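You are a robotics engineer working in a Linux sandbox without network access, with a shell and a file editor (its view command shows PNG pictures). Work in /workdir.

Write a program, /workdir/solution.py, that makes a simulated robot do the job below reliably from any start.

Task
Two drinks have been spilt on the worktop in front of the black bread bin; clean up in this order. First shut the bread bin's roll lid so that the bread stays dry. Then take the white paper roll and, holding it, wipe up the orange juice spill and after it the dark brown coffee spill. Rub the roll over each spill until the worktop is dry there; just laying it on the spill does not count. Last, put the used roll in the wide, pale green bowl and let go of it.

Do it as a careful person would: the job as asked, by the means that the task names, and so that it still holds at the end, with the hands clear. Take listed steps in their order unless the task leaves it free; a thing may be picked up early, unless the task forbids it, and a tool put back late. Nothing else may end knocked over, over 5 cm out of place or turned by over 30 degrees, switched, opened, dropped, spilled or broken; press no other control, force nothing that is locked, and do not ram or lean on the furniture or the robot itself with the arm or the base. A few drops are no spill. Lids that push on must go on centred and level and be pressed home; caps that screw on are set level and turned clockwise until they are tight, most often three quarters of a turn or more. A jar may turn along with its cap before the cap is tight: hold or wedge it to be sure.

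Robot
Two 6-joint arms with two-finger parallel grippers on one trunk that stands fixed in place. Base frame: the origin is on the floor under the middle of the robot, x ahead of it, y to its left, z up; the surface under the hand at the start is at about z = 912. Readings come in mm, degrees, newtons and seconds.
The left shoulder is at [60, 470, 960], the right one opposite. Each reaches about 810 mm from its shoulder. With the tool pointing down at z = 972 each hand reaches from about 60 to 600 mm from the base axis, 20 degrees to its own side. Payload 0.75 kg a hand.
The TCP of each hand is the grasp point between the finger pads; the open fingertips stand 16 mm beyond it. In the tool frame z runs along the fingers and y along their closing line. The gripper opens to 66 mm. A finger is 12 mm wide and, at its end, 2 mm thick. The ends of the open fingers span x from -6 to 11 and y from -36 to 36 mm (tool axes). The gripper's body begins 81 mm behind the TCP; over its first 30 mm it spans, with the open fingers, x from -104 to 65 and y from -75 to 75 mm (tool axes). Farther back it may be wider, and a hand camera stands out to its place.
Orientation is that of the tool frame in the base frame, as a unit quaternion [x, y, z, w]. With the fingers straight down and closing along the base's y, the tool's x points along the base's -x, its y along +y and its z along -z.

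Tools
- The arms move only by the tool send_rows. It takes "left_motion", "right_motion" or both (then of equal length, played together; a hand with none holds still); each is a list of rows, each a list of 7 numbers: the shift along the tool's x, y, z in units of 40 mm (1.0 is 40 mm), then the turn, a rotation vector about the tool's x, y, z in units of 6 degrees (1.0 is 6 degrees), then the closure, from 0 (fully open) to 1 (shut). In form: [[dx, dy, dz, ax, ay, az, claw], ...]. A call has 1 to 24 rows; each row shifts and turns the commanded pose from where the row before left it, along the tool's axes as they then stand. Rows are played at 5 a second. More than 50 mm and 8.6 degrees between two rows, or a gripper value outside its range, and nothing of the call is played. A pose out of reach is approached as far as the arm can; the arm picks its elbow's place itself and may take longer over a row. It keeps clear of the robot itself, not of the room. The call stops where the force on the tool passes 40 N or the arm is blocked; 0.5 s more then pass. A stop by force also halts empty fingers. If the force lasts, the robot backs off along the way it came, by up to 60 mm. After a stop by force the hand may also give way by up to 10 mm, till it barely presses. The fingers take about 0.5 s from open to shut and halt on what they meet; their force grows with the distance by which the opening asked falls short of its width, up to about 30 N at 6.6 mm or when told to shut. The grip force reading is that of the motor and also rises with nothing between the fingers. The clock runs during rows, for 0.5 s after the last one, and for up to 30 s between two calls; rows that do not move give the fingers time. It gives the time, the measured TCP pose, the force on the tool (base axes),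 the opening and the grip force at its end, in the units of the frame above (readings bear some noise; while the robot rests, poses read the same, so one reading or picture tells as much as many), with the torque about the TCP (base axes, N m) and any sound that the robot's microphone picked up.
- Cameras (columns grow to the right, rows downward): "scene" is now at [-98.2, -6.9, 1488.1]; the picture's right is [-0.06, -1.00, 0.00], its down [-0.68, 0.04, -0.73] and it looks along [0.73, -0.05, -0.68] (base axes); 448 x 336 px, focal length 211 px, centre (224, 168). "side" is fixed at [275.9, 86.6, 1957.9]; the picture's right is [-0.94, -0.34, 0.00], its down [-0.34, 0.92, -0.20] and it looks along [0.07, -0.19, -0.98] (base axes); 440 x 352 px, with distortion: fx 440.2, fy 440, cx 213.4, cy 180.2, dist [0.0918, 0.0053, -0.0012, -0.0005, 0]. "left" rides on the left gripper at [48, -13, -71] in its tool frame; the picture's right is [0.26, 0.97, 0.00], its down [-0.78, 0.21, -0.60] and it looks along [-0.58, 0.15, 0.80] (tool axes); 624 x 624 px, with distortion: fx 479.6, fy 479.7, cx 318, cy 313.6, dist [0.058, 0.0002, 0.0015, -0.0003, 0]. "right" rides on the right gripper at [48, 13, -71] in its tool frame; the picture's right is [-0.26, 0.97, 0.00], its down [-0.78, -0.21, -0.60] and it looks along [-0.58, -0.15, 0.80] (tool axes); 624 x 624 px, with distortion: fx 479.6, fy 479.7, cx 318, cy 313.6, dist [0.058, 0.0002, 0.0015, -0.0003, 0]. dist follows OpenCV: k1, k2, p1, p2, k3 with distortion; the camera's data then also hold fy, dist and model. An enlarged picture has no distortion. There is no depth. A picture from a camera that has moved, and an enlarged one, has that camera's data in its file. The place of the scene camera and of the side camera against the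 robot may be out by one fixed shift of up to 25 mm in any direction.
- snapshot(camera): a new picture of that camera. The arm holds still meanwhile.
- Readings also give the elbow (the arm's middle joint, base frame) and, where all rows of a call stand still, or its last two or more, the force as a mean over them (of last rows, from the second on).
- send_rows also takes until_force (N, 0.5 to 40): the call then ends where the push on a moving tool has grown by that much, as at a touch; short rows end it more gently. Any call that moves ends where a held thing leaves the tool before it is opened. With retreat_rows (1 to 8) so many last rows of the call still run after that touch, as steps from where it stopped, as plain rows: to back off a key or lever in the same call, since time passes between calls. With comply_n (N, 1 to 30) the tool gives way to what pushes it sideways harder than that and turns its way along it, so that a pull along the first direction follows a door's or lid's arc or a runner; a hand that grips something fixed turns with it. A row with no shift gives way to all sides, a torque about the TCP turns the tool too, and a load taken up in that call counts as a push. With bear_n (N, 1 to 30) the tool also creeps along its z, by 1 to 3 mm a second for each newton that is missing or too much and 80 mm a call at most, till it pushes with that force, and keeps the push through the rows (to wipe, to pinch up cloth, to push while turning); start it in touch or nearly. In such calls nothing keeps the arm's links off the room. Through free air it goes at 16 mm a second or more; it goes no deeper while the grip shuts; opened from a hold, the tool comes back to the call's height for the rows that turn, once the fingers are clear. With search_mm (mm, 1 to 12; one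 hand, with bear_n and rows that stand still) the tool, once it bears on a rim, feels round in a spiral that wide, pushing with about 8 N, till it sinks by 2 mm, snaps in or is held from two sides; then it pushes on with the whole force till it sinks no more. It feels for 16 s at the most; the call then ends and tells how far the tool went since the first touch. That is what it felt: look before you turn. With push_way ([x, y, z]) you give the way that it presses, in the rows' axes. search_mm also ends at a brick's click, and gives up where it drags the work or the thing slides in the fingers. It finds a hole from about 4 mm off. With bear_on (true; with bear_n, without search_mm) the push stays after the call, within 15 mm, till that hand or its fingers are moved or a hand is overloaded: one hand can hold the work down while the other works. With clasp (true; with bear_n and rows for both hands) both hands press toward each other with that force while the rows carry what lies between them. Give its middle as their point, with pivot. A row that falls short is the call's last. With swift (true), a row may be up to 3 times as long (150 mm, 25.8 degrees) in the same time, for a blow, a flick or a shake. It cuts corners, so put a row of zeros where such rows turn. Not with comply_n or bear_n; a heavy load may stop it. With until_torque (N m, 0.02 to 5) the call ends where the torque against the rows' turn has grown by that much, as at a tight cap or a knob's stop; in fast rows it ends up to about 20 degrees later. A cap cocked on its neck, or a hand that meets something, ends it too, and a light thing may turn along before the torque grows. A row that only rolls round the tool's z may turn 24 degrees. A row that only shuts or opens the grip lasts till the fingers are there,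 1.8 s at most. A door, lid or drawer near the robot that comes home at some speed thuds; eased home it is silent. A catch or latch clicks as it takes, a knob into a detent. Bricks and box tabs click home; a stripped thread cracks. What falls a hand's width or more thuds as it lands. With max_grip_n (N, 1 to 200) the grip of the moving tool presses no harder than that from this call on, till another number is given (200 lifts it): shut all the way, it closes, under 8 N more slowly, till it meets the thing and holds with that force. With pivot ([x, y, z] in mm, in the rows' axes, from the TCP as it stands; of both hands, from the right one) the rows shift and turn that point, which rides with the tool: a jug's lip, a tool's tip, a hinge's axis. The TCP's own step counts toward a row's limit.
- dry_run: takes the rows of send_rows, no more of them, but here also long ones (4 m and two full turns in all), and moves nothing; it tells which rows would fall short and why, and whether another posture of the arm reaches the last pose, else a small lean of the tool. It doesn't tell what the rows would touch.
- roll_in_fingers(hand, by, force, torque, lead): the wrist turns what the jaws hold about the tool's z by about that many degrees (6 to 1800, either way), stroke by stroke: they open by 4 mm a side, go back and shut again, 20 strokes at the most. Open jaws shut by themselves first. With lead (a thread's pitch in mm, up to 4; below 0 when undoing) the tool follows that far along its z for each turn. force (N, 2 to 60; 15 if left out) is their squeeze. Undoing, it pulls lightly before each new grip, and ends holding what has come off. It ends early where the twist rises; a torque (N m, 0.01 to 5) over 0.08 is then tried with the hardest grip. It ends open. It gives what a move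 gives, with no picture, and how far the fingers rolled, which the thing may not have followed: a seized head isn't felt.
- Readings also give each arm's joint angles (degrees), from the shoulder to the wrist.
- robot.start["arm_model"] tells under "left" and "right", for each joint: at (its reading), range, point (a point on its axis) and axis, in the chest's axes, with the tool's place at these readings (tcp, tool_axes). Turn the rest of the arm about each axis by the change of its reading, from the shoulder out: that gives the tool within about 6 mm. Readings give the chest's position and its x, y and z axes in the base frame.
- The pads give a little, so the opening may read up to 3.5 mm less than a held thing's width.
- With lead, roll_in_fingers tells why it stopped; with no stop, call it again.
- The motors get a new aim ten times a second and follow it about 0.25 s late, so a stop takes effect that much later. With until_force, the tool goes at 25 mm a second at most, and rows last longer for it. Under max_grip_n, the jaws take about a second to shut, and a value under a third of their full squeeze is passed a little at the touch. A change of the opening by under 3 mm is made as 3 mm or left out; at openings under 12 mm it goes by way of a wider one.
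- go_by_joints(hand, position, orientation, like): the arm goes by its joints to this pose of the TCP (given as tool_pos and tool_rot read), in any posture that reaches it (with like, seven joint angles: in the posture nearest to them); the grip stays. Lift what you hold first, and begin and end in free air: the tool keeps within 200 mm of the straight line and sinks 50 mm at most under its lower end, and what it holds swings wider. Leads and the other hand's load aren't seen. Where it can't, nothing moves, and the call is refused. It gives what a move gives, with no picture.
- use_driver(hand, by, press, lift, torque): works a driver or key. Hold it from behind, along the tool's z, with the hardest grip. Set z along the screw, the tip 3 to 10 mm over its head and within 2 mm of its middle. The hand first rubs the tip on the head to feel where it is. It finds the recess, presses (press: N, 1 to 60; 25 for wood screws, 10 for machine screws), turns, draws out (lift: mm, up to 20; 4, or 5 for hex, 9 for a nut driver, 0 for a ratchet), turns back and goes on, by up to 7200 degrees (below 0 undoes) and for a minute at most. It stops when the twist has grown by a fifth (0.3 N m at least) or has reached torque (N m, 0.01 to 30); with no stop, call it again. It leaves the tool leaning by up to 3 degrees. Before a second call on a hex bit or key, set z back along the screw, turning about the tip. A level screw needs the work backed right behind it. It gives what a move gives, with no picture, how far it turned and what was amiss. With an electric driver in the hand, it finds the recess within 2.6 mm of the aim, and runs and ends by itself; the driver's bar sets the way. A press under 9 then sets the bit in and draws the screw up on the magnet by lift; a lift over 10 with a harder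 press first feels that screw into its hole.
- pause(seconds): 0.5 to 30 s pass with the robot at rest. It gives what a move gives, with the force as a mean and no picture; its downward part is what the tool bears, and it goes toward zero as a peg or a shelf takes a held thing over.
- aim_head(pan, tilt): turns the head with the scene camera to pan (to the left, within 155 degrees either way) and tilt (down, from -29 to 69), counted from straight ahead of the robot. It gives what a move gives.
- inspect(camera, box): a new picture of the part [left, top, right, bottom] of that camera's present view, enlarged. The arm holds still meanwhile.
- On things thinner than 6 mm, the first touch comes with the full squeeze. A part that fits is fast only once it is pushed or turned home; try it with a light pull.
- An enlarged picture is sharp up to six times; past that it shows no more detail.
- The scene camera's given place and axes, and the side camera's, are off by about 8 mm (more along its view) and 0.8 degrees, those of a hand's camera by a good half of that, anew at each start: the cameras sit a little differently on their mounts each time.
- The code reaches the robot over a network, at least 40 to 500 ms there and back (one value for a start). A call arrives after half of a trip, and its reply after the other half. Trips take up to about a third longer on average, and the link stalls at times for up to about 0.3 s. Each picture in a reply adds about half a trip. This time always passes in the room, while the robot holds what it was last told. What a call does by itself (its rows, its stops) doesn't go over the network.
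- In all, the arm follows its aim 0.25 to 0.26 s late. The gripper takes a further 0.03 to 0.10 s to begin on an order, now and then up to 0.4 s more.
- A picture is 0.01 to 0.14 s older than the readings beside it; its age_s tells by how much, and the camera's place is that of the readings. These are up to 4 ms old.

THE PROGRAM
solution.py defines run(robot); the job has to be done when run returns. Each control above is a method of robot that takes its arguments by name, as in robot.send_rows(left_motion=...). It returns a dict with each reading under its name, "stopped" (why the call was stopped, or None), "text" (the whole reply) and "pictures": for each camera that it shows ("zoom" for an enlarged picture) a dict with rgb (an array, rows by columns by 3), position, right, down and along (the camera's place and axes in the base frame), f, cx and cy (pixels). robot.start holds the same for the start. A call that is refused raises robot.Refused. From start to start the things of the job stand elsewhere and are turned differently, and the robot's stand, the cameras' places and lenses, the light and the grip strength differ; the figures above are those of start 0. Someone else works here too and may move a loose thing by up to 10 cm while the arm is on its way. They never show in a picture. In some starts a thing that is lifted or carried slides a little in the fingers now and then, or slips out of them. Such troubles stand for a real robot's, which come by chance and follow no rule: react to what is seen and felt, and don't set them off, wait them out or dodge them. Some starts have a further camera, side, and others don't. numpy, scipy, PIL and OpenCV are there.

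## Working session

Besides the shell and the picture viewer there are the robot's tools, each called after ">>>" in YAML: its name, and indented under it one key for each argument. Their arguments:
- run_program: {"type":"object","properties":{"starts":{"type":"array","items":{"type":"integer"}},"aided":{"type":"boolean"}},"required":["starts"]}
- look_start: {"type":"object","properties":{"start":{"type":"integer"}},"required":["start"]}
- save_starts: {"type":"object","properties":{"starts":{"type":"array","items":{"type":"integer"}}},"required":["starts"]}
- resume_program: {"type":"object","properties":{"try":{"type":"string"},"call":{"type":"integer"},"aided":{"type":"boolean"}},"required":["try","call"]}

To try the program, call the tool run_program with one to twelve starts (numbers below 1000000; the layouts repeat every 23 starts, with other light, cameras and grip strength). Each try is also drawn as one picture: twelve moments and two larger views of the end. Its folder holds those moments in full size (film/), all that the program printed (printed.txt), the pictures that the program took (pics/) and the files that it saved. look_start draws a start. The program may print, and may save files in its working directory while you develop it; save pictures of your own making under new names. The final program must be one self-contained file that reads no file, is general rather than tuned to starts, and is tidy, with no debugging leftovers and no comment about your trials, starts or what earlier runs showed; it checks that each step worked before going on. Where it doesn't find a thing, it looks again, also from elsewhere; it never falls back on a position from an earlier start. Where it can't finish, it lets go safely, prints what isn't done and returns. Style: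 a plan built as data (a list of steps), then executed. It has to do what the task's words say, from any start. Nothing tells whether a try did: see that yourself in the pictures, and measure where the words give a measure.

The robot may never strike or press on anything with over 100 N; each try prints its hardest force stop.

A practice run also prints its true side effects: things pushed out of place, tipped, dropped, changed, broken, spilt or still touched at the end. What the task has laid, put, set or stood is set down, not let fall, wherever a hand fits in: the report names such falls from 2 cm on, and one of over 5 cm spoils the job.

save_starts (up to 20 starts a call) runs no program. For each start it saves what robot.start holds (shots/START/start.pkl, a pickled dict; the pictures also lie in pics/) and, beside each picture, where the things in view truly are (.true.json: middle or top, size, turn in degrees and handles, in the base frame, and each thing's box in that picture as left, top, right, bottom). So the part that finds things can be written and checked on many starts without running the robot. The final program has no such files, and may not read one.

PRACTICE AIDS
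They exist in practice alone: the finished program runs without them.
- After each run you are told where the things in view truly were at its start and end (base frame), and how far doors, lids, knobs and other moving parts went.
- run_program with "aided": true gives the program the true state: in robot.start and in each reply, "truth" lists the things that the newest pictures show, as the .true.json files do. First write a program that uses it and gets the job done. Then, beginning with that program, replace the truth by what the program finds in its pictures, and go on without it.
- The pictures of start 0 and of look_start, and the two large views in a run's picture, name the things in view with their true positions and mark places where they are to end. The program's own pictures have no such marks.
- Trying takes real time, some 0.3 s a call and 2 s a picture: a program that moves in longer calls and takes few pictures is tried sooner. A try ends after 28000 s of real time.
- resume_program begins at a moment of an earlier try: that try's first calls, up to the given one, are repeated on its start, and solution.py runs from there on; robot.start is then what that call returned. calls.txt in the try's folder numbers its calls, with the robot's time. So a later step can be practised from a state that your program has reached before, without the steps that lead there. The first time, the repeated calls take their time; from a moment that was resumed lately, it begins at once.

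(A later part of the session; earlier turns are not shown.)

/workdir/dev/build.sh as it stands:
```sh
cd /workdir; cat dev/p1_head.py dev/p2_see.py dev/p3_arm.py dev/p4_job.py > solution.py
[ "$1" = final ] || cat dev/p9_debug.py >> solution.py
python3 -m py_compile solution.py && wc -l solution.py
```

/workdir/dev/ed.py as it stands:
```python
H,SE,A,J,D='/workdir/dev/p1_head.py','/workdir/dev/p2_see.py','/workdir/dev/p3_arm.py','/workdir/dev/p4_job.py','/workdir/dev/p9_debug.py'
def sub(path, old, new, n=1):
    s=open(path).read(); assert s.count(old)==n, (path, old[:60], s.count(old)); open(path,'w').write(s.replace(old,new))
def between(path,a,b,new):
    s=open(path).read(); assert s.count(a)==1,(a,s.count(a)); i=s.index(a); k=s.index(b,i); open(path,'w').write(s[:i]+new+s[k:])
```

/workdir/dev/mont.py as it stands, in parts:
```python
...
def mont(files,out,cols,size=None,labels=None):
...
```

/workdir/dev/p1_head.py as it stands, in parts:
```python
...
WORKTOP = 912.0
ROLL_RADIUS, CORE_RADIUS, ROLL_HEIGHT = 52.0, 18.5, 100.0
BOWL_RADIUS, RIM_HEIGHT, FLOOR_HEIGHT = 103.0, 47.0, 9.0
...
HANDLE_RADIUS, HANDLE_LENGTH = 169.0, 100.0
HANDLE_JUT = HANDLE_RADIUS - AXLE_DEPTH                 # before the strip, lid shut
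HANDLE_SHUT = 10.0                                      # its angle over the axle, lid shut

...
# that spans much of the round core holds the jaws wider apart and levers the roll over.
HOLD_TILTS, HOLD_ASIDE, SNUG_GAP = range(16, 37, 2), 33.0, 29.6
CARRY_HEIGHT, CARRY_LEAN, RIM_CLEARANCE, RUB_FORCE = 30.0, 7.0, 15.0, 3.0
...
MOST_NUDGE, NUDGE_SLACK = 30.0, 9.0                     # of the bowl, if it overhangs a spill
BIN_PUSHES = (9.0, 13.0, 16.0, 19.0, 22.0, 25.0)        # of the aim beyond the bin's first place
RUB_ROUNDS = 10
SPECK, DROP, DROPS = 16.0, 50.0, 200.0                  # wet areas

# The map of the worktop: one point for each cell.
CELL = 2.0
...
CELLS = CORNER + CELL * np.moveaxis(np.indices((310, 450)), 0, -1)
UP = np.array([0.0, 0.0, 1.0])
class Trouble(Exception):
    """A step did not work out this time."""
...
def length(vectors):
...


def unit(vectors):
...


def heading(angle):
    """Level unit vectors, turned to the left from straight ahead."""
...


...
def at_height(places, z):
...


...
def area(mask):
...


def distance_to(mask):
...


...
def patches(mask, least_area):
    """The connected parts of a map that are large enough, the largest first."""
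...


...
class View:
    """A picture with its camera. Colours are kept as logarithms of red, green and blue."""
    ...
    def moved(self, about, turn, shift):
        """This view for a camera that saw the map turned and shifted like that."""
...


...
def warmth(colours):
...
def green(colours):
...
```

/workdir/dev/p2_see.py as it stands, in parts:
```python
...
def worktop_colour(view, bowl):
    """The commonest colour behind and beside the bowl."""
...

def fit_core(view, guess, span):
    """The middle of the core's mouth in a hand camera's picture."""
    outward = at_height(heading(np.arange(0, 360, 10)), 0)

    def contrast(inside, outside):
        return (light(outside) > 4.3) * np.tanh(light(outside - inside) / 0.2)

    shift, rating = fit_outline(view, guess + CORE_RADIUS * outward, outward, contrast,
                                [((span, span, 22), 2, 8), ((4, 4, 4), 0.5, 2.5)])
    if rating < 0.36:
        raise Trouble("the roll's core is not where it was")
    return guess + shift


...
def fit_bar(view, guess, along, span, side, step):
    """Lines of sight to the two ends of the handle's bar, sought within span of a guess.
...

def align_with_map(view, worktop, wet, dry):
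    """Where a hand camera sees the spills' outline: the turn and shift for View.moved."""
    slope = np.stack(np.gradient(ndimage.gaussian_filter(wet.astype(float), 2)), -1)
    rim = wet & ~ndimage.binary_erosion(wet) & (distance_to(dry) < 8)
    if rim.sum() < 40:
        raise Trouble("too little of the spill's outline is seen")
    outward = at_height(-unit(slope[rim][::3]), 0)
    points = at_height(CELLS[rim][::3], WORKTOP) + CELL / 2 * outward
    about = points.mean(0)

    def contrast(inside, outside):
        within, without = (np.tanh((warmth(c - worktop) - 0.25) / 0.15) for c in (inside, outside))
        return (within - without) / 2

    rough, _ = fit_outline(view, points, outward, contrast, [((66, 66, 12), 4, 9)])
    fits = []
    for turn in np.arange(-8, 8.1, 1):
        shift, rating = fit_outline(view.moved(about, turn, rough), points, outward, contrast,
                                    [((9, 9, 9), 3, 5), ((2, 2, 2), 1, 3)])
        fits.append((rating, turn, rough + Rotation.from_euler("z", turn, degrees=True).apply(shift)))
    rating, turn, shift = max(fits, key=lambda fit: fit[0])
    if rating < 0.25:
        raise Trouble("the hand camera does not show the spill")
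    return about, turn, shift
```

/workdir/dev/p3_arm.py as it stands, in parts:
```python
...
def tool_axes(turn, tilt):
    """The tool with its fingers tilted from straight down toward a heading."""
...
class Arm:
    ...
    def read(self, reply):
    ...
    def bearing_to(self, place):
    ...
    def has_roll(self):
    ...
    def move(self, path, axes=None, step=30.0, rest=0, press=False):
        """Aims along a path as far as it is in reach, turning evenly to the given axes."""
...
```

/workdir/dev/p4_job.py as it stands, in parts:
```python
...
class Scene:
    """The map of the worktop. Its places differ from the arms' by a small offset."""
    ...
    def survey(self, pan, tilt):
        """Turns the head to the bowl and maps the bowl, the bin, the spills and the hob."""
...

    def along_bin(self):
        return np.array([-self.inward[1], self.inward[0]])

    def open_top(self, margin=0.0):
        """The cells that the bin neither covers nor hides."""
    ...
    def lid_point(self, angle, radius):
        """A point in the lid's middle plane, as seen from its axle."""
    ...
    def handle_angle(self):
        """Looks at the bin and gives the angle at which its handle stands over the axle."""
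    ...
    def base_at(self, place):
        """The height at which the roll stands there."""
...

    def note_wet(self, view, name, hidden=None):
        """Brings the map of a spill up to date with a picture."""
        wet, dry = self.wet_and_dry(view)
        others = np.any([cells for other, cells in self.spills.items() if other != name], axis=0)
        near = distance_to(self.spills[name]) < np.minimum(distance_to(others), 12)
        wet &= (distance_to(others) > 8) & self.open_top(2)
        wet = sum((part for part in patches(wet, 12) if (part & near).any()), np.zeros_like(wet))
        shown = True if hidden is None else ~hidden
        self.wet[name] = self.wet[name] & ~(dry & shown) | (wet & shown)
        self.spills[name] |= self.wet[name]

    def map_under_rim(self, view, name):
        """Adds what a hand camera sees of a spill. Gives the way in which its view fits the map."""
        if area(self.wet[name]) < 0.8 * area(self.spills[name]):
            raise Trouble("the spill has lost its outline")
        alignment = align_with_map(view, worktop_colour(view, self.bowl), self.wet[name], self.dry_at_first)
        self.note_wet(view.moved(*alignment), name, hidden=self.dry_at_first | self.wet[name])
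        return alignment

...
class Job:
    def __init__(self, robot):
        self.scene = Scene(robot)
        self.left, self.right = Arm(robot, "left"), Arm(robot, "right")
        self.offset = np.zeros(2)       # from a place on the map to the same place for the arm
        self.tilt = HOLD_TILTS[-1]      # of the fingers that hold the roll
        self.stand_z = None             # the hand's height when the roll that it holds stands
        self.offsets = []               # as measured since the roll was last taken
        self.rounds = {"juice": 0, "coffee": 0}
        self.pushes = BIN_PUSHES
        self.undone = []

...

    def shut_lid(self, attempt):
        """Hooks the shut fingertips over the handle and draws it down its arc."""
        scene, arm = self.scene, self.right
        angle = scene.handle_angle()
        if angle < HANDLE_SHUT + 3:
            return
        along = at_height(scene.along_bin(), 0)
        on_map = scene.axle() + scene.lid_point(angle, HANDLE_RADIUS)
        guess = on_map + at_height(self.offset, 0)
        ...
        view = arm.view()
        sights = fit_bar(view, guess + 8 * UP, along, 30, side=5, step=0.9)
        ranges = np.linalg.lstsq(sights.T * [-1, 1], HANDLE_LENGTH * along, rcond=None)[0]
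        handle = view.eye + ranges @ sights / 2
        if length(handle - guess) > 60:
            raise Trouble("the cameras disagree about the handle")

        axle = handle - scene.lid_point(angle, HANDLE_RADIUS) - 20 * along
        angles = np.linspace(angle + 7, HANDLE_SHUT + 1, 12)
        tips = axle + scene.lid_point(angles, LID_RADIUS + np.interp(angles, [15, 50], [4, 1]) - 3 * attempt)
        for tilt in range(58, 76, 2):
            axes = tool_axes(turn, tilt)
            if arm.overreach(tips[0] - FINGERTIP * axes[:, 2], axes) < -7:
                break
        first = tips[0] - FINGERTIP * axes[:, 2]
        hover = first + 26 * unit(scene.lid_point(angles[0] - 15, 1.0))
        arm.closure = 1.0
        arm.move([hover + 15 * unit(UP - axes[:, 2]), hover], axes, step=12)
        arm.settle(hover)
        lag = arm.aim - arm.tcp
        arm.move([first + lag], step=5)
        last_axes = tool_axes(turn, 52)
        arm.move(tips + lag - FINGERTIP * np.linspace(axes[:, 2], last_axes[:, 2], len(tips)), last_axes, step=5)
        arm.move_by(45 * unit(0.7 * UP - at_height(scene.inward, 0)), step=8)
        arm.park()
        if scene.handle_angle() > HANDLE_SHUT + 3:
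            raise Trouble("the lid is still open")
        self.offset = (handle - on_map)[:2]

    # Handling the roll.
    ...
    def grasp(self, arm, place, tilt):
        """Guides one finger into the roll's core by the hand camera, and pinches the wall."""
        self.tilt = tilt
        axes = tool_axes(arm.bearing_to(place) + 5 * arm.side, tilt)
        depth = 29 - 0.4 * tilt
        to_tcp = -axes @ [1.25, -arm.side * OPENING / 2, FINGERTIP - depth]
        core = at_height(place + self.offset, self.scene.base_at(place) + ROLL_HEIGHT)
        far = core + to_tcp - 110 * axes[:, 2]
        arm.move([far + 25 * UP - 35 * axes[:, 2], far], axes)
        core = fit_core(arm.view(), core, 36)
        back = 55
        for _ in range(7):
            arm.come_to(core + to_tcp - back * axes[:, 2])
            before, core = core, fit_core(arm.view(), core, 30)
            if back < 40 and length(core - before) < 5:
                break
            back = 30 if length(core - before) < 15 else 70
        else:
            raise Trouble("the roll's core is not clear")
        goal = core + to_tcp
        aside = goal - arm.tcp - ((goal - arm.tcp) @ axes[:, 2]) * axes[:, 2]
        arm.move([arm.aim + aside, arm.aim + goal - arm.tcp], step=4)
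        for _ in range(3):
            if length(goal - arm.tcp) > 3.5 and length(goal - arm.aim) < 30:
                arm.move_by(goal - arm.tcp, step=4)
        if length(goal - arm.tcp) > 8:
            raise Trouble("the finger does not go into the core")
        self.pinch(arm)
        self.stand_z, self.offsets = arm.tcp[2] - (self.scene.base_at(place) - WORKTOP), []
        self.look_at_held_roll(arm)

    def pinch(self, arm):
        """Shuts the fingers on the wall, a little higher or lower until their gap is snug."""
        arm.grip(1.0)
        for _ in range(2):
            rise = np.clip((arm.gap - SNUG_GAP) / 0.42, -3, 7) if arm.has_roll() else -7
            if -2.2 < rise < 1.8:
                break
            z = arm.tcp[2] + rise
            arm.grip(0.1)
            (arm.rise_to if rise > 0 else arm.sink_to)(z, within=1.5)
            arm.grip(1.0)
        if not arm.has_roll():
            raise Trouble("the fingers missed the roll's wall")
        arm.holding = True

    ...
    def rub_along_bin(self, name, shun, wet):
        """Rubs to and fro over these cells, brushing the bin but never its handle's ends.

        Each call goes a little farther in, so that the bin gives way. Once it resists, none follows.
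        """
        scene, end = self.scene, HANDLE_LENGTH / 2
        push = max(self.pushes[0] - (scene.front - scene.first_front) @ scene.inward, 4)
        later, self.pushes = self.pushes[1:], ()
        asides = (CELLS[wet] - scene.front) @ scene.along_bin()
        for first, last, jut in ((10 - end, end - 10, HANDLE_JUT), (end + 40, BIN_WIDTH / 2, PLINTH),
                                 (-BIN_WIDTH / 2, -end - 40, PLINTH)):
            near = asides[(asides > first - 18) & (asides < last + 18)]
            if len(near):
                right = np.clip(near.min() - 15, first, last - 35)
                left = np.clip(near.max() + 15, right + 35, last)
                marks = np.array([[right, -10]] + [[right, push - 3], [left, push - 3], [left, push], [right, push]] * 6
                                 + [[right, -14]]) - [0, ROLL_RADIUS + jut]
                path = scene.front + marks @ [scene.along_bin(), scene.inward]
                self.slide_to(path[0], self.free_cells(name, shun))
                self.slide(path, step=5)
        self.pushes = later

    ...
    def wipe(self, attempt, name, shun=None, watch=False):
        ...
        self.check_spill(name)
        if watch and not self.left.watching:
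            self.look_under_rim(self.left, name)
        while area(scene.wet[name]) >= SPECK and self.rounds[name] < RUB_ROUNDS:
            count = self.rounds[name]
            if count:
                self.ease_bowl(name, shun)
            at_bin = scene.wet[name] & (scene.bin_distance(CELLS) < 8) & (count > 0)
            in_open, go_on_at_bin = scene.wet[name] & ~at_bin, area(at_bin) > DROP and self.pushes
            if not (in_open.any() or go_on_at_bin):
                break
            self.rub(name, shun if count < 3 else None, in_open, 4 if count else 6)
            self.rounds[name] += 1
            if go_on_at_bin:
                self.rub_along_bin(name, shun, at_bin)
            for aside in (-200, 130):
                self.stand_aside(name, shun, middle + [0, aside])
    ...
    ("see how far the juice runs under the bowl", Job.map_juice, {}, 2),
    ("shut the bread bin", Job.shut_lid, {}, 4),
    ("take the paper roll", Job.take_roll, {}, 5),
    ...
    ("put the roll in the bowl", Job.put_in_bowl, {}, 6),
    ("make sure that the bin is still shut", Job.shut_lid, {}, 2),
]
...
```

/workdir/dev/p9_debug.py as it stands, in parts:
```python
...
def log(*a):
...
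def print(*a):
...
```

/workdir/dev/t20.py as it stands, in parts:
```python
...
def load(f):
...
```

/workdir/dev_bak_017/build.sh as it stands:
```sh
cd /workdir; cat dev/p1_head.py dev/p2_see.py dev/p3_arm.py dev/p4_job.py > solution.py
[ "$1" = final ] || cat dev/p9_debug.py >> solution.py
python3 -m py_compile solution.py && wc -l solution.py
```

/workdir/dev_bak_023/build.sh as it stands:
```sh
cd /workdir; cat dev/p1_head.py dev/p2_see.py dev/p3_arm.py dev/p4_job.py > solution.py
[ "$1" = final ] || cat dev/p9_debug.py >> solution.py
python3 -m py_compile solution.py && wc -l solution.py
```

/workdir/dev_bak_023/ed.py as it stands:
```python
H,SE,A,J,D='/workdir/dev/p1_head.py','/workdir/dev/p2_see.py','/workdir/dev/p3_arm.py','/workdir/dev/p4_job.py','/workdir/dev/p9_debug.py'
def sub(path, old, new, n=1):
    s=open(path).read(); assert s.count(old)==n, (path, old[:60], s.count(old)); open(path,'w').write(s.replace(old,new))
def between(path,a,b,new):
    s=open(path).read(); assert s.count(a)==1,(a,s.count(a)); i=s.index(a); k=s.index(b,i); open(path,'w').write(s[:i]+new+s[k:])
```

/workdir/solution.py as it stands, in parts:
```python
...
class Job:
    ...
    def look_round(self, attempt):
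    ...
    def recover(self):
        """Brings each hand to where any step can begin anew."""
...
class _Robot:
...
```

```bash
cd /workdir/dev; cat > e32.py <<'E'
from ed import *
between(SE,"def align_with_map(","    rough, _ = ",'''def align_with_map(view, worktop, wet, dry, bowl):
    """Where a hand camera sees a spill's outline and the bowl's rim: the turn and shift for View.moved."""
    slope = np.stack(np.gradient(ndimage.gaussian_filter(wet.astype(float), 2)), -1)
    edge = wet & ~ndimage.binary_erosion(wet) & (distance_to(dry) < 8)
    if edge.sum() < 40:
        raise Trouble("too little of the spill's outline is seen")
    off_spill, off_bowl = -unit(slope[edge][::3]), heading(np.arange(0, 360, 9))
    outward = at_height(np.vstack([off_spill, off_bowl]), 0)
    points = np.vstack([at_height(CELLS[edge][::3] + CELL / 2 * off_spill, WORKTOP),
                        at_height(bowl + BOWL_RADIUS * off_bowl, WORKTOP + RIM_HEIGHT)])
    on_spill = points[:, 2] == WORKTOP
    about = points[on_spill].mean(0)

    def contrast(inside, outside):
        within, without = (np.tanh((warmth(c - worktop) - 0.25) / 0.15) for c in (inside, outside))
        return np.where(on_spill, (within - without) / 2, np.tanh(green(inside - outside) / 0.15))

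''')
sub(J,"align_with_map(view, worktop_colour(view, self.bowl), self.wet[name], self.dry_at_first)","align_with_map(view, worktop_colour(view, self.bowl), self.wet[name], self.dry_at_first,\n                                   self.bowl)")
E
python3 e32.py; cat > t25.py <<'E'
import sys,glob,json,os,re,time
from t20 import load,mont,Image
exec(''.join(open('/workdir/dev/'+f).read() for f in('p1_head.py','p2_see.py','p3_arm.py','p4_job.py')))
np.set_printoptions(precision=0,suppress=True)
class Fake:
    def __init__(s,d): s.f=sorted(f for f in glob.glob(d+'/pics/*.png') if os.path.basename(f)[:3]!='000' and os.path.exists(f[:-3]+'json')); s.d=d
    def nxt(s,k):
        while not s.f[0].endswith(k+'.png'): s.f.pop(0)
        return {'pictures':{k:load(s.f.pop(0))}}
    def aim_head(s,**k): pass
    def snapshot(s,camera): return s.nxt(camera)
    def inspect(s,**k): return s.nxt('zoom')
def one(d):
    r=Fake(d); s=Scene(r); s.survey(0,0); out=d.split('start')[1]; im=np.zeros(CELLS.shape[:2]+(3,),np.uint8)
    im[length(CELLS-s.bowl)<103]=(90,140,90)
    for cam,name in(('right','juice'),('left','coffee')):
        try:
            v=View(r.snapshot(cam)['pictures'][cam]); 
            if cam=='left':
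                s.bowl=np.array([float(x) for x in re.findall(r'look_under_rim None off.*bowl \[([^\]]*)\]',open(d+'/log.txt').read())[1].split()])
            t=time.time(); a=s.map_under_rim(v,name); out+=f' | {name} {a[1]:.0f} {a[2]} {area(s.wet[name]):.0f} {time.time()-t:.1f}s'
        except (Trouble,IndexError) as e: out+=f' | {e}'
        im[s.wet[name]]=(255,160,0) if cam=='right' else (160,60,20)
    return out,im[40:240,60:300][::-1,::-1]
if __name__=='__main__':
    from multiprocessing import Pool
    ds=sorted(glob.glob('/workdir/runs/02[348]_*'))
    res=Pool(6).map(one,ds)
    print('\n'.join(r[0] for r in res))
    mont([Image.fromarray(r[1]) for r in res],'/workdir/dev/m1.png',6,labels=[d.split('start')[1] for d in ds])
E
nproc; python3 t25.py
```

```text
2
25 | juice -3 [ 22. -17.  -1.] 15928 0.7s | the hand camera does not show the spill
27 | juice -2 [-19. -16. -23.] 15772 0.7s | coffee -1 [-10. -15.  -4.] 13736 0.6s
28 | juice -1 [24. -4.  1.] 15716 0.8s | coffee -2 [ 23.  -2. -19.] 16428 0.6s
29 | juice 1 [ 5. 12. 12.] 15448 0.8s | coffee 0 [ 19.   0. -14.] 16176 0.6s
30 | juice 3 [13. -4. 13.] 15352 0.6s | coffee -4 [31.  0.  1.] 15888 0.7s
31 | juice -8 [-13.  -3. -23.] 15940 0.7s | list index out of range
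31 | juice -8 [-12.  -2. -23.] 15952 0.4s | the hand camera does not show the spill
48 | juice -2 [  9. -48.  -1.] 15448 0.4s | coffee 2 [-13. -39.  -6.] 17208 0.4s
50 | juice 1 [  5. -13. -22.] 15516 0.8s | coffee -2 [ 11. -10.   1.] 16468 0.7s
53 | juice 5 [32.  8.  6.] 15300 0.8s | coffee 1 [53. 10.  0.] 15860 0.5s
101 | juice 0 [ 17.  21. -16.] 15680 0.7s | coffee -1 [19. 15. 14.] 16516 0.8s
103 | juice 1 [ 36. -22. -11.] 15520 0.4s | coffee 8 [ 22. -15.  22.] 16164 0.5s
104 | juice -2 [  6. -39. -23.] 15200 0.8s | coffee -1 [ 17. -20.  11.] 16432 0.7s
105 | juice -1 [18.  7.  4.] 15588 0.8s | coffee -1 [25. 13.  1.] 15816 0.7s
106 | juice -4 [ 12. -22. -23.] 14992 0.4s | coffee -3 [-2. -4. 21.] 16568 0.4s
108 | juice 2 [31.  7. -2.] 16168 0.6s | coffee 0 [25. 14. 13.] 16308 0.6s
109 | juice 3 [36. -7. -3.] 15760 0.7s | coffee 6 [ 45. -10.  -8.] 17548 0.5s
110 | juice 1 [ 19. -11.   5.] 15328 0.4s | coffee -3 [ -2.   5. -16.] 15776 0.6s
111 | juice 0 [21.  4. 23.] 15448 0.3s | coffee 6 [34.  7. -7.] 12704 0.3s
112 | juice -3 [ 8.  5. 16.] 16376 0.4s | coffee 1 [ 5. -4. 23.] 16636 0.3s
113 | juice 0 [  6.  26. -10.] 15572 0.4s | coffee 2 [  2.  34. -16.] 16276 0.2s
114 | juice -2 [2. 1. 1.] 15316 0.3s | coffee 1 [17. 11. 23.] 17012 0.2s
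```

View /workdir/dev/m1.png

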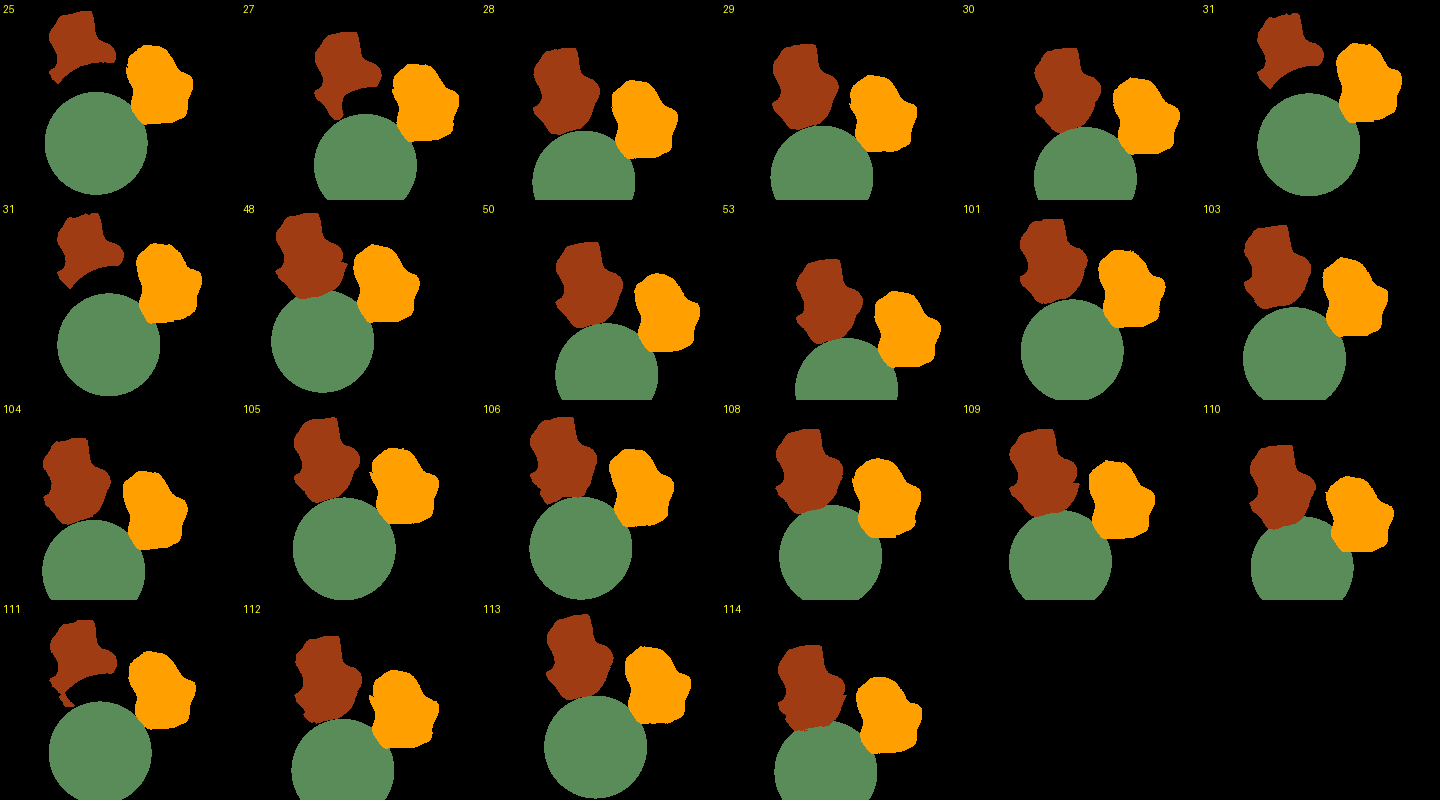

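```bash
cd /workdir/dev; cat > e33.py <<'E'
from ed import *
sub(SE,"[((66, 66, 12), 4, 9)]","[((66, 66, 20), 4, 9)]")
# which spill a wet patch belongs to
between(J,"        wet &= (distance_to(others) > 8) & self.open_top(2)","    def map_under_rim",'''        parts = patches(wet & (self.open_top(8) | self.open_top(2) & near), 12)
        wet = sum((part for part in parts if area(part & near) > area(part & others)), np.zeros_like(wet))
        wet &= distance_to(others) > 8
        shown = True if hidden is None else ~hidden
        self.wet[name] = self.wet[name] & ~(dry & shown) | (wet & shown)
        self.spills[name] |= self.wet[name] & self.open_top(8)

''')
sub(J,"def note_wet(self, view, name, hidden=None):","def note_wet(self, view, name, hidden):")
sub(J,'''        shown = True if hidden is None else ~hidden
        self.wet[name] = self.wet[name] & ~(dry & shown) | (wet & shown)
''','''        self.wet[name] = self.wet[name] & (hidden | ~dry) | (wet & ~hidden)
''')
# pushes
sub(H,'''BIN_PUSHES = (9.0, 13.0, 16.0, 19.0, 22.0, 25.0)        # of the aim beyond the bin's first place
RUB_ROUNDS = 10
SPECK, DROP, DROPS = 16.0, 50.0, 200.0                  # wet areas
''','''BIN_PUSHES = (9.0, 13.0, 16.0, 19.0, 22.0)              # of the aim beyond the bin's first place
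MOST_RECESS = 6.0                                       # of the bin: the wall is close behind it
RUB_ROUNDS = 8
SPECK, DROP, DROPS = 16.0, 100.0, 250.0                 # wet areas
''')
sub(J,'''    def along_bin(self):''','''    def recess(self):
        """How far the bin has given way."""
        return (self.front - self.first_front) @ self.inward

    def along_bin(self):''')
sub(J,"push = max(self.pushes[0] - (scene.front - scene.first_front) @ scene.inward, 4)","push = self.pushes[0] - max(scene.recess(), 0)")
sub(J,'''            in_open, go_on_at_bin = scene.wet[name] & ~at_bin, area(at_bin) > DROP and self.pushes
''','''            in_open, enough = scene.wet[name] & ~at_bin, 0 if self.pushes == BIN_PUSHES else DROP
            go_on_at_bin = area(at_bin) > enough and self.pushes and scene.recess() < MOST_RECESS
''')
# the lid
sub(H,"HANDLE_SHUT = 10.0                                      # its angle over the axle, lid shut",
      "HANDLE_SHUT, HANDLE_PLAY = 10.0, 1.5                    # its angle over the axle, lid shut")
between(J,"    def shut_lid(self","        angles = np.linspace(angle + 7",'''    def sight_handle(self, guess, aside):
        """Where the right hand's camera sees the handle. Its length tells how far off it is."""
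        arm, along = self.right, at_height(self.scene.along_bin(), 0)
        axes = tool_axes(arm.bearing_to(guess) - 3, 62)
        vantage = guess + aside * along + 10 * UP - 115 * axes[:, 2]
        arm.move([at_height((arm.aim + vantage) / 2, max(vantage[2], arm.aim[2])), vantage], axes)
        view = arm.view()
        sights = fit_bar(view, guess + 8 * UP, along, 30, side=5, step=0.9)
        ranges = np.linalg.lstsq(sights.T * [-1, 1], HANDLE_LENGTH * along, rcond=None)[0]
        handle = view.eye + ranges @ sights / 2
        if length(handle - guess) > 60:
            raise Trouble("the cameras disagree about the handle")
        return handle

    def shut_lid(self, attempt):
        """Hooks the shut fingertips over the handle and draws it down its arc."""
        scene, arm = self.scene, self.right
        angle = scene.handle_angle()
        if angle < HANDLE_SHUT + HANDLE_PLAY:
            return
        on_map = scene.axle() + scene.lid_point(angle, HANDLE_RADIUS)
        guess = on_map + at_height(self.offset, 0)
        if attempt or self.lid_offset is None:
            self.lid_offset = self.sight_handle(guess, 40 - 12 * attempt) - on_map
        turn = arm.bearing_to(guess) - 3
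        axle = scene.axle() + self.lid_offset - at_height(20 * scene.along_bin(), 0)
''')
sub(J,"hover = first + 26 * unit(scene.lid_point(angles[0] - 15, 1.0))","hover = first + scene.lid_point(49, 26.0)")
sub(J,"arm.move([hover + 15 * unit(UP - axes[:, 2]), hover], axes, step=12)","arm.move([hover + 15 * unit(UP - axes[:, 2]), hover], axes, step=12)")
sub(J,'''        if scene.handle_angle() > HANDLE_SHUT + 3:
            raise Trouble("the lid is still open")
        self.offset = (handle - on_map)[:2]
''','''        if scene.handle_angle() > HANDLE_SHUT + HANDLE_PLAY:
            raise Trouble("the lid is still open")
        self.offset = self.lid_offset[:2]
''')
sub(J,'''        self.tilt = HOLD_TILTS[-1] ''','''        self.lid_offset = None          # the same for the lid's handle
        self.tilt = HOLD_TILTS[-1] ''')
sub(J,'''Job.shut_lid, {}, 2),''','''Job.shut_lid, {}, 4),''')
# the pinch
sub(H,"range(16, 37, 2), 33.0, 29.6","range(16, 37, 2), 33.0, 30.2")
sub(J,'''        for _ in range(2):
            rise = np.clip((arm.gap - SNUG_GAP) / 0.42, -3, 7) if arm.has_roll() else -7
            if -2.2 < rise < 1.8:
                break
''','''        for _ in range(3):
            if abs(arm.gap - SNUG_GAP) < 1:
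                break
            rise = np.clip((arm.gap - SNUG_GAP) / 0.45, -3, 7) if arm.has_roll() else -7
''')
# the core's height
sub(J,'''        core = at_height(place + self.offset, self.scene.base_at(place) + ROLL_HEIGHT)
''','''        top = self.scene.base_at(place) + ROLL_HEIGHT
        core = at_height(place + self.offset, top)
''')
sub(J,"core = fit_core(arm.view(), core, 36)","core = fit_core(arm.view(), core, 36, top)")
sub(J,"fit_core(arm.view(), core, 30)","fit_core(arm.view(), core, 30, top)")
sub(SE,'''def fit_core(view, guess, span):
    """The middle of the core's mouth in a hand camera's picture."""''','''def fit_core(view, guess, span, top):
    """The middle of the core's mouth, at about the height top, in a hand camera's picture."""''')
sub(SE,"    if rating < 0.36:\n","    if rating < 0.36 or abs(guess[2] + shift[2] - top) > 18:\n")
E
python3 e33.py; cd ..; bash dev/build.sh; sed -n '/def shut_lid/,/# Handling/p' dev/p4_job.py
```

```text
1219 solution.py
    def shut_lid(self, attempt):
        """Hooks the shut fingertips over the handle and draws it down its arc."""
        scene, arm = self.scene, self.right
        angle = scene.handle_angle()
        if angle < HANDLE_SHUT + HANDLE_PLAY:
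            return
        on_map = scene.axle() + scene.lid_point(angle, HANDLE_RADIUS)
        guess = on_map + at_height(self.offset, 0)
        if attempt or self.lid_offset is None:
            self.lid_offset = self.sight_handle(guess, 40 - 12 * attempt) - on_map
        turn = arm.bearing_to(guess) - 3
        axle = scene.axle() + self.lid_offset - at_height(20 * scene.along_bin(), 0)
        angles = np.linspace(angle + 7, HANDLE_SHUT + 1, 12)
        tips = axle + scene.lid_point(angles, LID_RADIUS + np.interp(angles, [15, 50], [4, 1]) - 3 * attempt)
        for tilt in range(58, 76, 2):
            axes = tool_axes(turn, tilt)
            if arm.overreach(tips[0] - FINGERTIP * axes[:, 2], axes) < -7:
                break
        first = tips[0] - FINGERTIP * axes[:, 2]
        hover = first + scene.lid_point(49, 26.0)
        arm.closure = 1.0
        arm.move([hover + 15 * unit(UP - axes[:, 2]), hover], axes, step=12)
        arm.settle(hover)
        lag = arm.aim - arm.tcp
        arm.move([first + lag], step=5)
        last_axes = tool_axes(turn, 52)
        arm.move(tips + lag - FINGERTIP * np.linspace(axes[:, 2], last_axes[:, 2], len(tips)), last_axes, step=5)
        arm.move_by(45 * unit(0.7 * UP - at_height(scene.inward, 0)), step=8)
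        arm.park()
        if scene.handle_angle() > HANDLE_SHUT + HANDLE_PLAY:
            raise Trouble("the lid is still open")
        self.offset = self.lid_offset[:2]

    # Handling the roll.
```

```bash
cd /workdir/dev; python3 - <<'E'
from ed import *
sub(J,"angles = np.linspace(angle + 7, HANDLE_SHUT + 1, 12)","angles = np.linspace(angle + 7, HANDLE_SHUT + 1 - attempt, 12)")
E
cd ..; bash dev/build.sh; cat >> solution.py <<'E'
def run(robot):
    global HANDLE_SHUT, HANDLE_PLAY
    job = Job(_Robot(robot)); job.look_round(0)
    HANDLE_SHUT, HANDLE_PLAY = 22.0, 10
    job.shut_lid(0)
    HANDLE_SHUT, HANDLE_PLAY = 10.0, 1.5
    builtins.print(job.lid_offset, job.scene.handle_angle())
    for k in range(3):
        try:
            job.shut_lid(k); builtins.print('ok', k, job.scene.handle_angle()); break
        except Trouble as e: builtins.print(e); job.recover()
E
```

```text
1219 solution.py
```

>>> run_program:
  starts: [108,53,109]
  aided: true

```text
start 108: the program ran to its end; ended at 36 s after 23 calls; force stops 0; side effects: toilet roll4 was laid on the spill, not wiped over it; picture: runs/029_start108/film.png
truly, at the start (base frame, mm): bread bin roll middle [822.0, -175.0, 1076.0], turned to 48.0 degrees (shut 0.0, open 68.0); toilet roll middle [506.0, 14.0, 962.0], turned 111.0 degrees; pasta bowl4 top [396.0, -179.0, 919.0], turned -94.0 degrees; checked tea towel middle [418.0, 390.0, 982.0], its own corners [[427.0, 264.0, 931.0], [443.0, 476.0, 920.0], [399.0, 515.0, 969.0], [411.0, 284.0, 941.0]], 25% lying open; pasta bowl middle [396.0, -179.0, 935.0], turned -94.0 degrees; food tub middle [535.0, 463.0, 978.0], turned 0.0 degrees; food tub middle [535.0, 465.0, 961.0], turned 0.0 degrees; glass middle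 [588.0, 303.0, 978.0], turned 0.0 degrees; washing machine power button middle [299.0, -289.0, 776.0], slid to -0.0 (shut 0.0, open 2.0); dish rack middle [627.0, 395.0, 976.0], turned 0.0 degrees; washing machine program dial middle [291.0, -66.0, 776.0], turned to -0.0 degrees (shut 0.0, open 315.0); washing machine start button middle [299.0, -344.0, 776.0], slid to -0.0 (shut 0.0, open 2.0); mixing bowl middle [700.0, 467.0, 983.0], turned 0.0 degrees
truly, at the end (base frame, mm): bread bin roll middle [720.0, -175.0, 1037.0], turned to -0.0 degrees (shut 0.0, open 68.0); toilet roll middle [506.0, 14.0, 962.0], turned 111.0 degrees; pasta bowl4 top [396.0, -179.0, 919.0], turned -94.0 degrees; checked tea towel middle [418.0, 390.0, 982.0], its own corners [[427.0, 264.0, 931.0], [443.0, 476.0, 920.0], [399.0, 515.0, 969.0], [411.0, 284.0, 941.0]], 25% lying open; food tub middle [535.0, 463.0, 978.0], turned 0.0 degrees; food tub middle [535.0, 465.0, 961.0], turned 0.0 degrees; glass middle [588.0, 303.0, 978.0], turned 0.0 degrees; pasta bowl middle [396.0, -179.0, 935.0], turned -94.0 degrees; oven function knob middle [318.0, -550.0, 788.0], turned to 0.0 degrees (shut 0.0, open 270.0); dish rack middle [627.0, 395.0, 976.0], turned 0.0 degrees; mixing bowl middle [700.0, 467.0, 983.0], turned 0.0 degrees
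truly, parts that move: bread bin roll turns from 0 (shut) to 68 (open) degrees: 48 at the start, -0 to 48 on the way, -0 at the end; washing machine power button slides from 0 (shut) to 2 (open) mm: -0 at the start, -0 to -0 on the way, -0 at the end; washing machine program dial turns from 0 (shut) to 315 (open) degrees: -0 at the start, -0 to -0 on the way, -0 at the end; washing machine start button slides from 0 (shut) to 2 (open) mm: -0 at the start, -0 to -0 on the way, -0 at the end; oven function knob turns from 0 (shut) to 270 (open) degrees: 0 at the start, 0 to 0 on the way, 0 at the end; left wall socket switch turns from -7 (shut) to 7 (open) degrees: 7 at the start, 7 to 7 on the way, 7 at the end; right wall socket switch turns from -7 (shut) to 7 (open) degrees: 7 at the start, 7 to 7 on the way, 7 at the end
[37.3  5.1 12.7] 9.8
ok 0 9.8

start 53: the program ran to its end; ended at 55 s after 35 calls; force stops 0; side effects: toilet roll4 was laid on the spill, not wiped over it; picture: runs/029_start53/film.png
truly, at the start (base frame, mm): bread bin roll middle [772.0, -225.0, 1076.0], turned to 48.0 degrees (shut 0.0, open 68.0); toilet roll middle [428.0, 3.0, 964.0], turned 87.0 degrees; pasta bowl4 top [340.0, -220.0, 919.0], turned 0.0 degrees; checked tea towel middle [368.0, 340.0, 982.0], its own corners [[377.0, 214.0, 931.0], [393.0, 426.0, 920.0], [349.0, 465.0, 969.0], [361.0, 234.0, 941.0]], 25% lying open; pasta bowl middle [340.0, -220.0, 935.0], turned 0.0 degrees; food tub middle [485.0, 413.0, 978.0], turned 0.0 degrees; food tub middle [485.0, 415.0, 961.0], turned 0.0 degrees; glass middle [538.0, 253.0, 978.0], turned 0.0 degrees; dish rack middle [577.0, 345.0, 976.0], turned 0.0 degrees; dish brush middle [677.0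, 595.0, 1030.0], turned 1.0 degrees; mixing bowl middle [650.0, 417.0, 983.0], turned 0.0 degrees; bottle brush middle [720.0, 553.0, 1032.0], turned 0.0 degrees
truly, at the end (base frame, mm): bread bin roll middle [670.0, -225.0, 1037.0], turned to -0.0 degrees (shut 0.0, open 68.0); toilet roll middle [428.0, 3.0, 964.0], turned 87.0 degrees; pasta bowl4 top [340.0, -220.0, 919.0], turned 0.0 degrees; checked tea towel middle [368.0, 340.0, 982.0], its own corners [[377.0, 214.0, 931.0], [393.0, 426.0, 920.0], [349.0, 465.0, 969.0], [361.0, 234.0, 941.0]], 25% lying open; food tub middle [485.0, 413.0, 978.0], turned 0.0 degrees; food tub middle [485.0, 415.0, 961.0], turned 0.0 degrees; pasta bowl middle [340.0, -220.0, 935.0], turned 0.0 degrees; glass middle [538.0, 253.0, 978.0], turned 0.0 degrees; dish rack middle [577.0, 345.0, 976.0], turned 0.0 degrees; dish brush middle [677.0, 595.0, 1030.0], turned 1.0 degrees; mixing bowl middle [650.0, 417.0, 983.0], turned 0.0 degrees; oven function knob middle [268.0, -600.0, 788.0], turned to 0.0 degrees (shut 0.0, open 270.0); large frying pan middle [592.0, -580.0, 954.0], turned 154.0 degrees; bottle brush middle [720.0, 553.0, 1032.0], turned 0.0 degrees
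truly, parts that move: bread bin roll turns from 0 (shut) to 68 (open) degrees: 48 at the start, -0 to 48.9 on the way, -0 at the end; oven function knob turns from 0 (shut) to 270 (open) degrees: 0 at the start, 0 to 0 on the way, 0 at the end; washing machine start button slides from 0 (shut) to 2 (open) mm: -0 at the start, -0 to -0 on the way, -0 at the end; washing machine power button slides from 0 (shut) to 2 (open) mm: -0 at the start, -0 to -0 on the way, -0 at the end; left wall socket switch turns from -7 (shut) to 7 (open) degrees: 7 at the start, 7 to 7 on the way, 7 at the end
[ 53.2 -13.2   0.3] 15.600000000000001
ok 0 10.0

start 109: the program ran to its end; ended at 49 s after 32 calls; force stops 0; side effects: toilet roll4 was laid on the spill, not wiped over it; picture: runs/029_start109/film.png
truly, at the start (base frame, mm): bread bin roll middle [822.0, -175.0, 1076.0], turned to 48.0 degrees (shut 0.0, open 68.0); toilet roll middle [474.0, 48.0, 962.0], turned 3.0 degrees; pasta bowl4 top [390.0, -170.0, 919.0], turned 0.0 degrees; checked tea towel middle [418.0, 390.0, 982.0], its own corners [[427.0, 264.0, 931.0], [443.0, 476.0, 920.0], [399.0, 515.0, 969.0], [411.0, 284.0, 941.0]], 25% lying open; pasta bowl middle [390.0, -170.0, 935.0], turned 0.0 degrees; food tub middle [535.0, 463.0, 978.0], turned 0.0 degrees; food tub middle [535.0, 465.0, 961.0], turned 0.0 degrees; glass middle [588.0, 303.0, 978.0], turned 0.0 degrees; washing machine power button middle [299.0, -289.0, 776.0], slid to -0.0 (shut 0.0, open 2.0); dish rack middle [627.0, 395.0, 976.0], turned 0.0 degrees; washing machine start button middle [299.0, -344.0, 776.0], slid to -0.0 (shut 0.0, open 2.0); washing machine program dial middle [291.0, -66.0,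 776.0], turned to -0.0 degrees (shut 0.0, open 315.0); mixing bowl middle [700.0, 467.0, 983.0], turned 0.0 degrees
truly, at the end (base frame, mm): bread bin roll middle [720.0, -175.0, 1037.0], turned to -0.0 degrees (shut 0.0, open 68.0); toilet roll middle [474.0, 48.0, 962.0], turned 3.0 degrees; pasta bowl4 top [390.0, -170.0, 919.0], turned 0.0 degrees; checked tea towel middle [418.0, 390.0, 982.0], its own corners [[427.0, 264.0, 931.0], [443.0, 476.0, 920.0], [399.0, 515.0, 969.0], [411.0, 284.0, 941.0]], 25% lying open; food tub middle [535.0, 463.0, 978.0], turned 0.0 degrees; food tub middle [535.0, 465.0, 961.0], turned 0.0 degrees; glass middle [588.0, 303.0, 978.0], turned 0.0 degrees; pasta bowl middle [390.0, -170.0, 935.0], turned 0.0 degrees; oven function knob middle [318.0, -550.0, 788.0], turned to 0.0 degrees (shut 0.0, open 270.0); dish rack middle [627.0, 395.0, 976.0], turned 0.0 degrees; mixing bowl middle [700.0, 467.0, 983.0], turned 0.0 degrees
truly, parts that move: bread bin roll turns from 0 (shut) to 68 (open) degrees: 48 at the start, -0 to 48.1 on the way, -0 at the end; washing machine power button slides from 0 (shut) to 2 (open) mm: -0 at the start, -0 to -0 on the way, -0 at the end; washing machine start button slides from 0 (shut) to 2 (open) mm: -0 at the start, -0 to -0 on the way, -0 at the end; washing machine program dial turns from 0 (shut) to 315 (open) degrees: -0 at the start, -0 to -0 on the way, -0 at the end; oven function knob turns from 0 (shut) to 270 (open) degrees: 0 at the start, 0 to 0 on the way, 0 at the end; left wall socket switch turns from -7 (shut) to 7 (open) degrees: 7 at the start, 7 to 7 on the way, 7 at the end; right wall socket switch turns from -7 (shut) to 7 (open) degrees: 7 at the start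, 7 to 7 on the way, 7 at the end
[ 31.6 -16.5   9.8] 14.200000000000001
ok 0 9.8
```

```bash
cd /workdir; bash dev/build.sh; wc -l solution.py dev/p*.py; ls
```

```text
1219 solution.py
  1219 solution.py
   213 dev/p1_head.py
   205 dev/p2_see.py
   125 dev/p3_arm.py
   615 dev/p4_job.py
    61 dev/p9_debug.py
  2438 total
__pycache__
dev
dev_bak_017
dev_bak_023
pics
runs
shots
solution.py
start0
```

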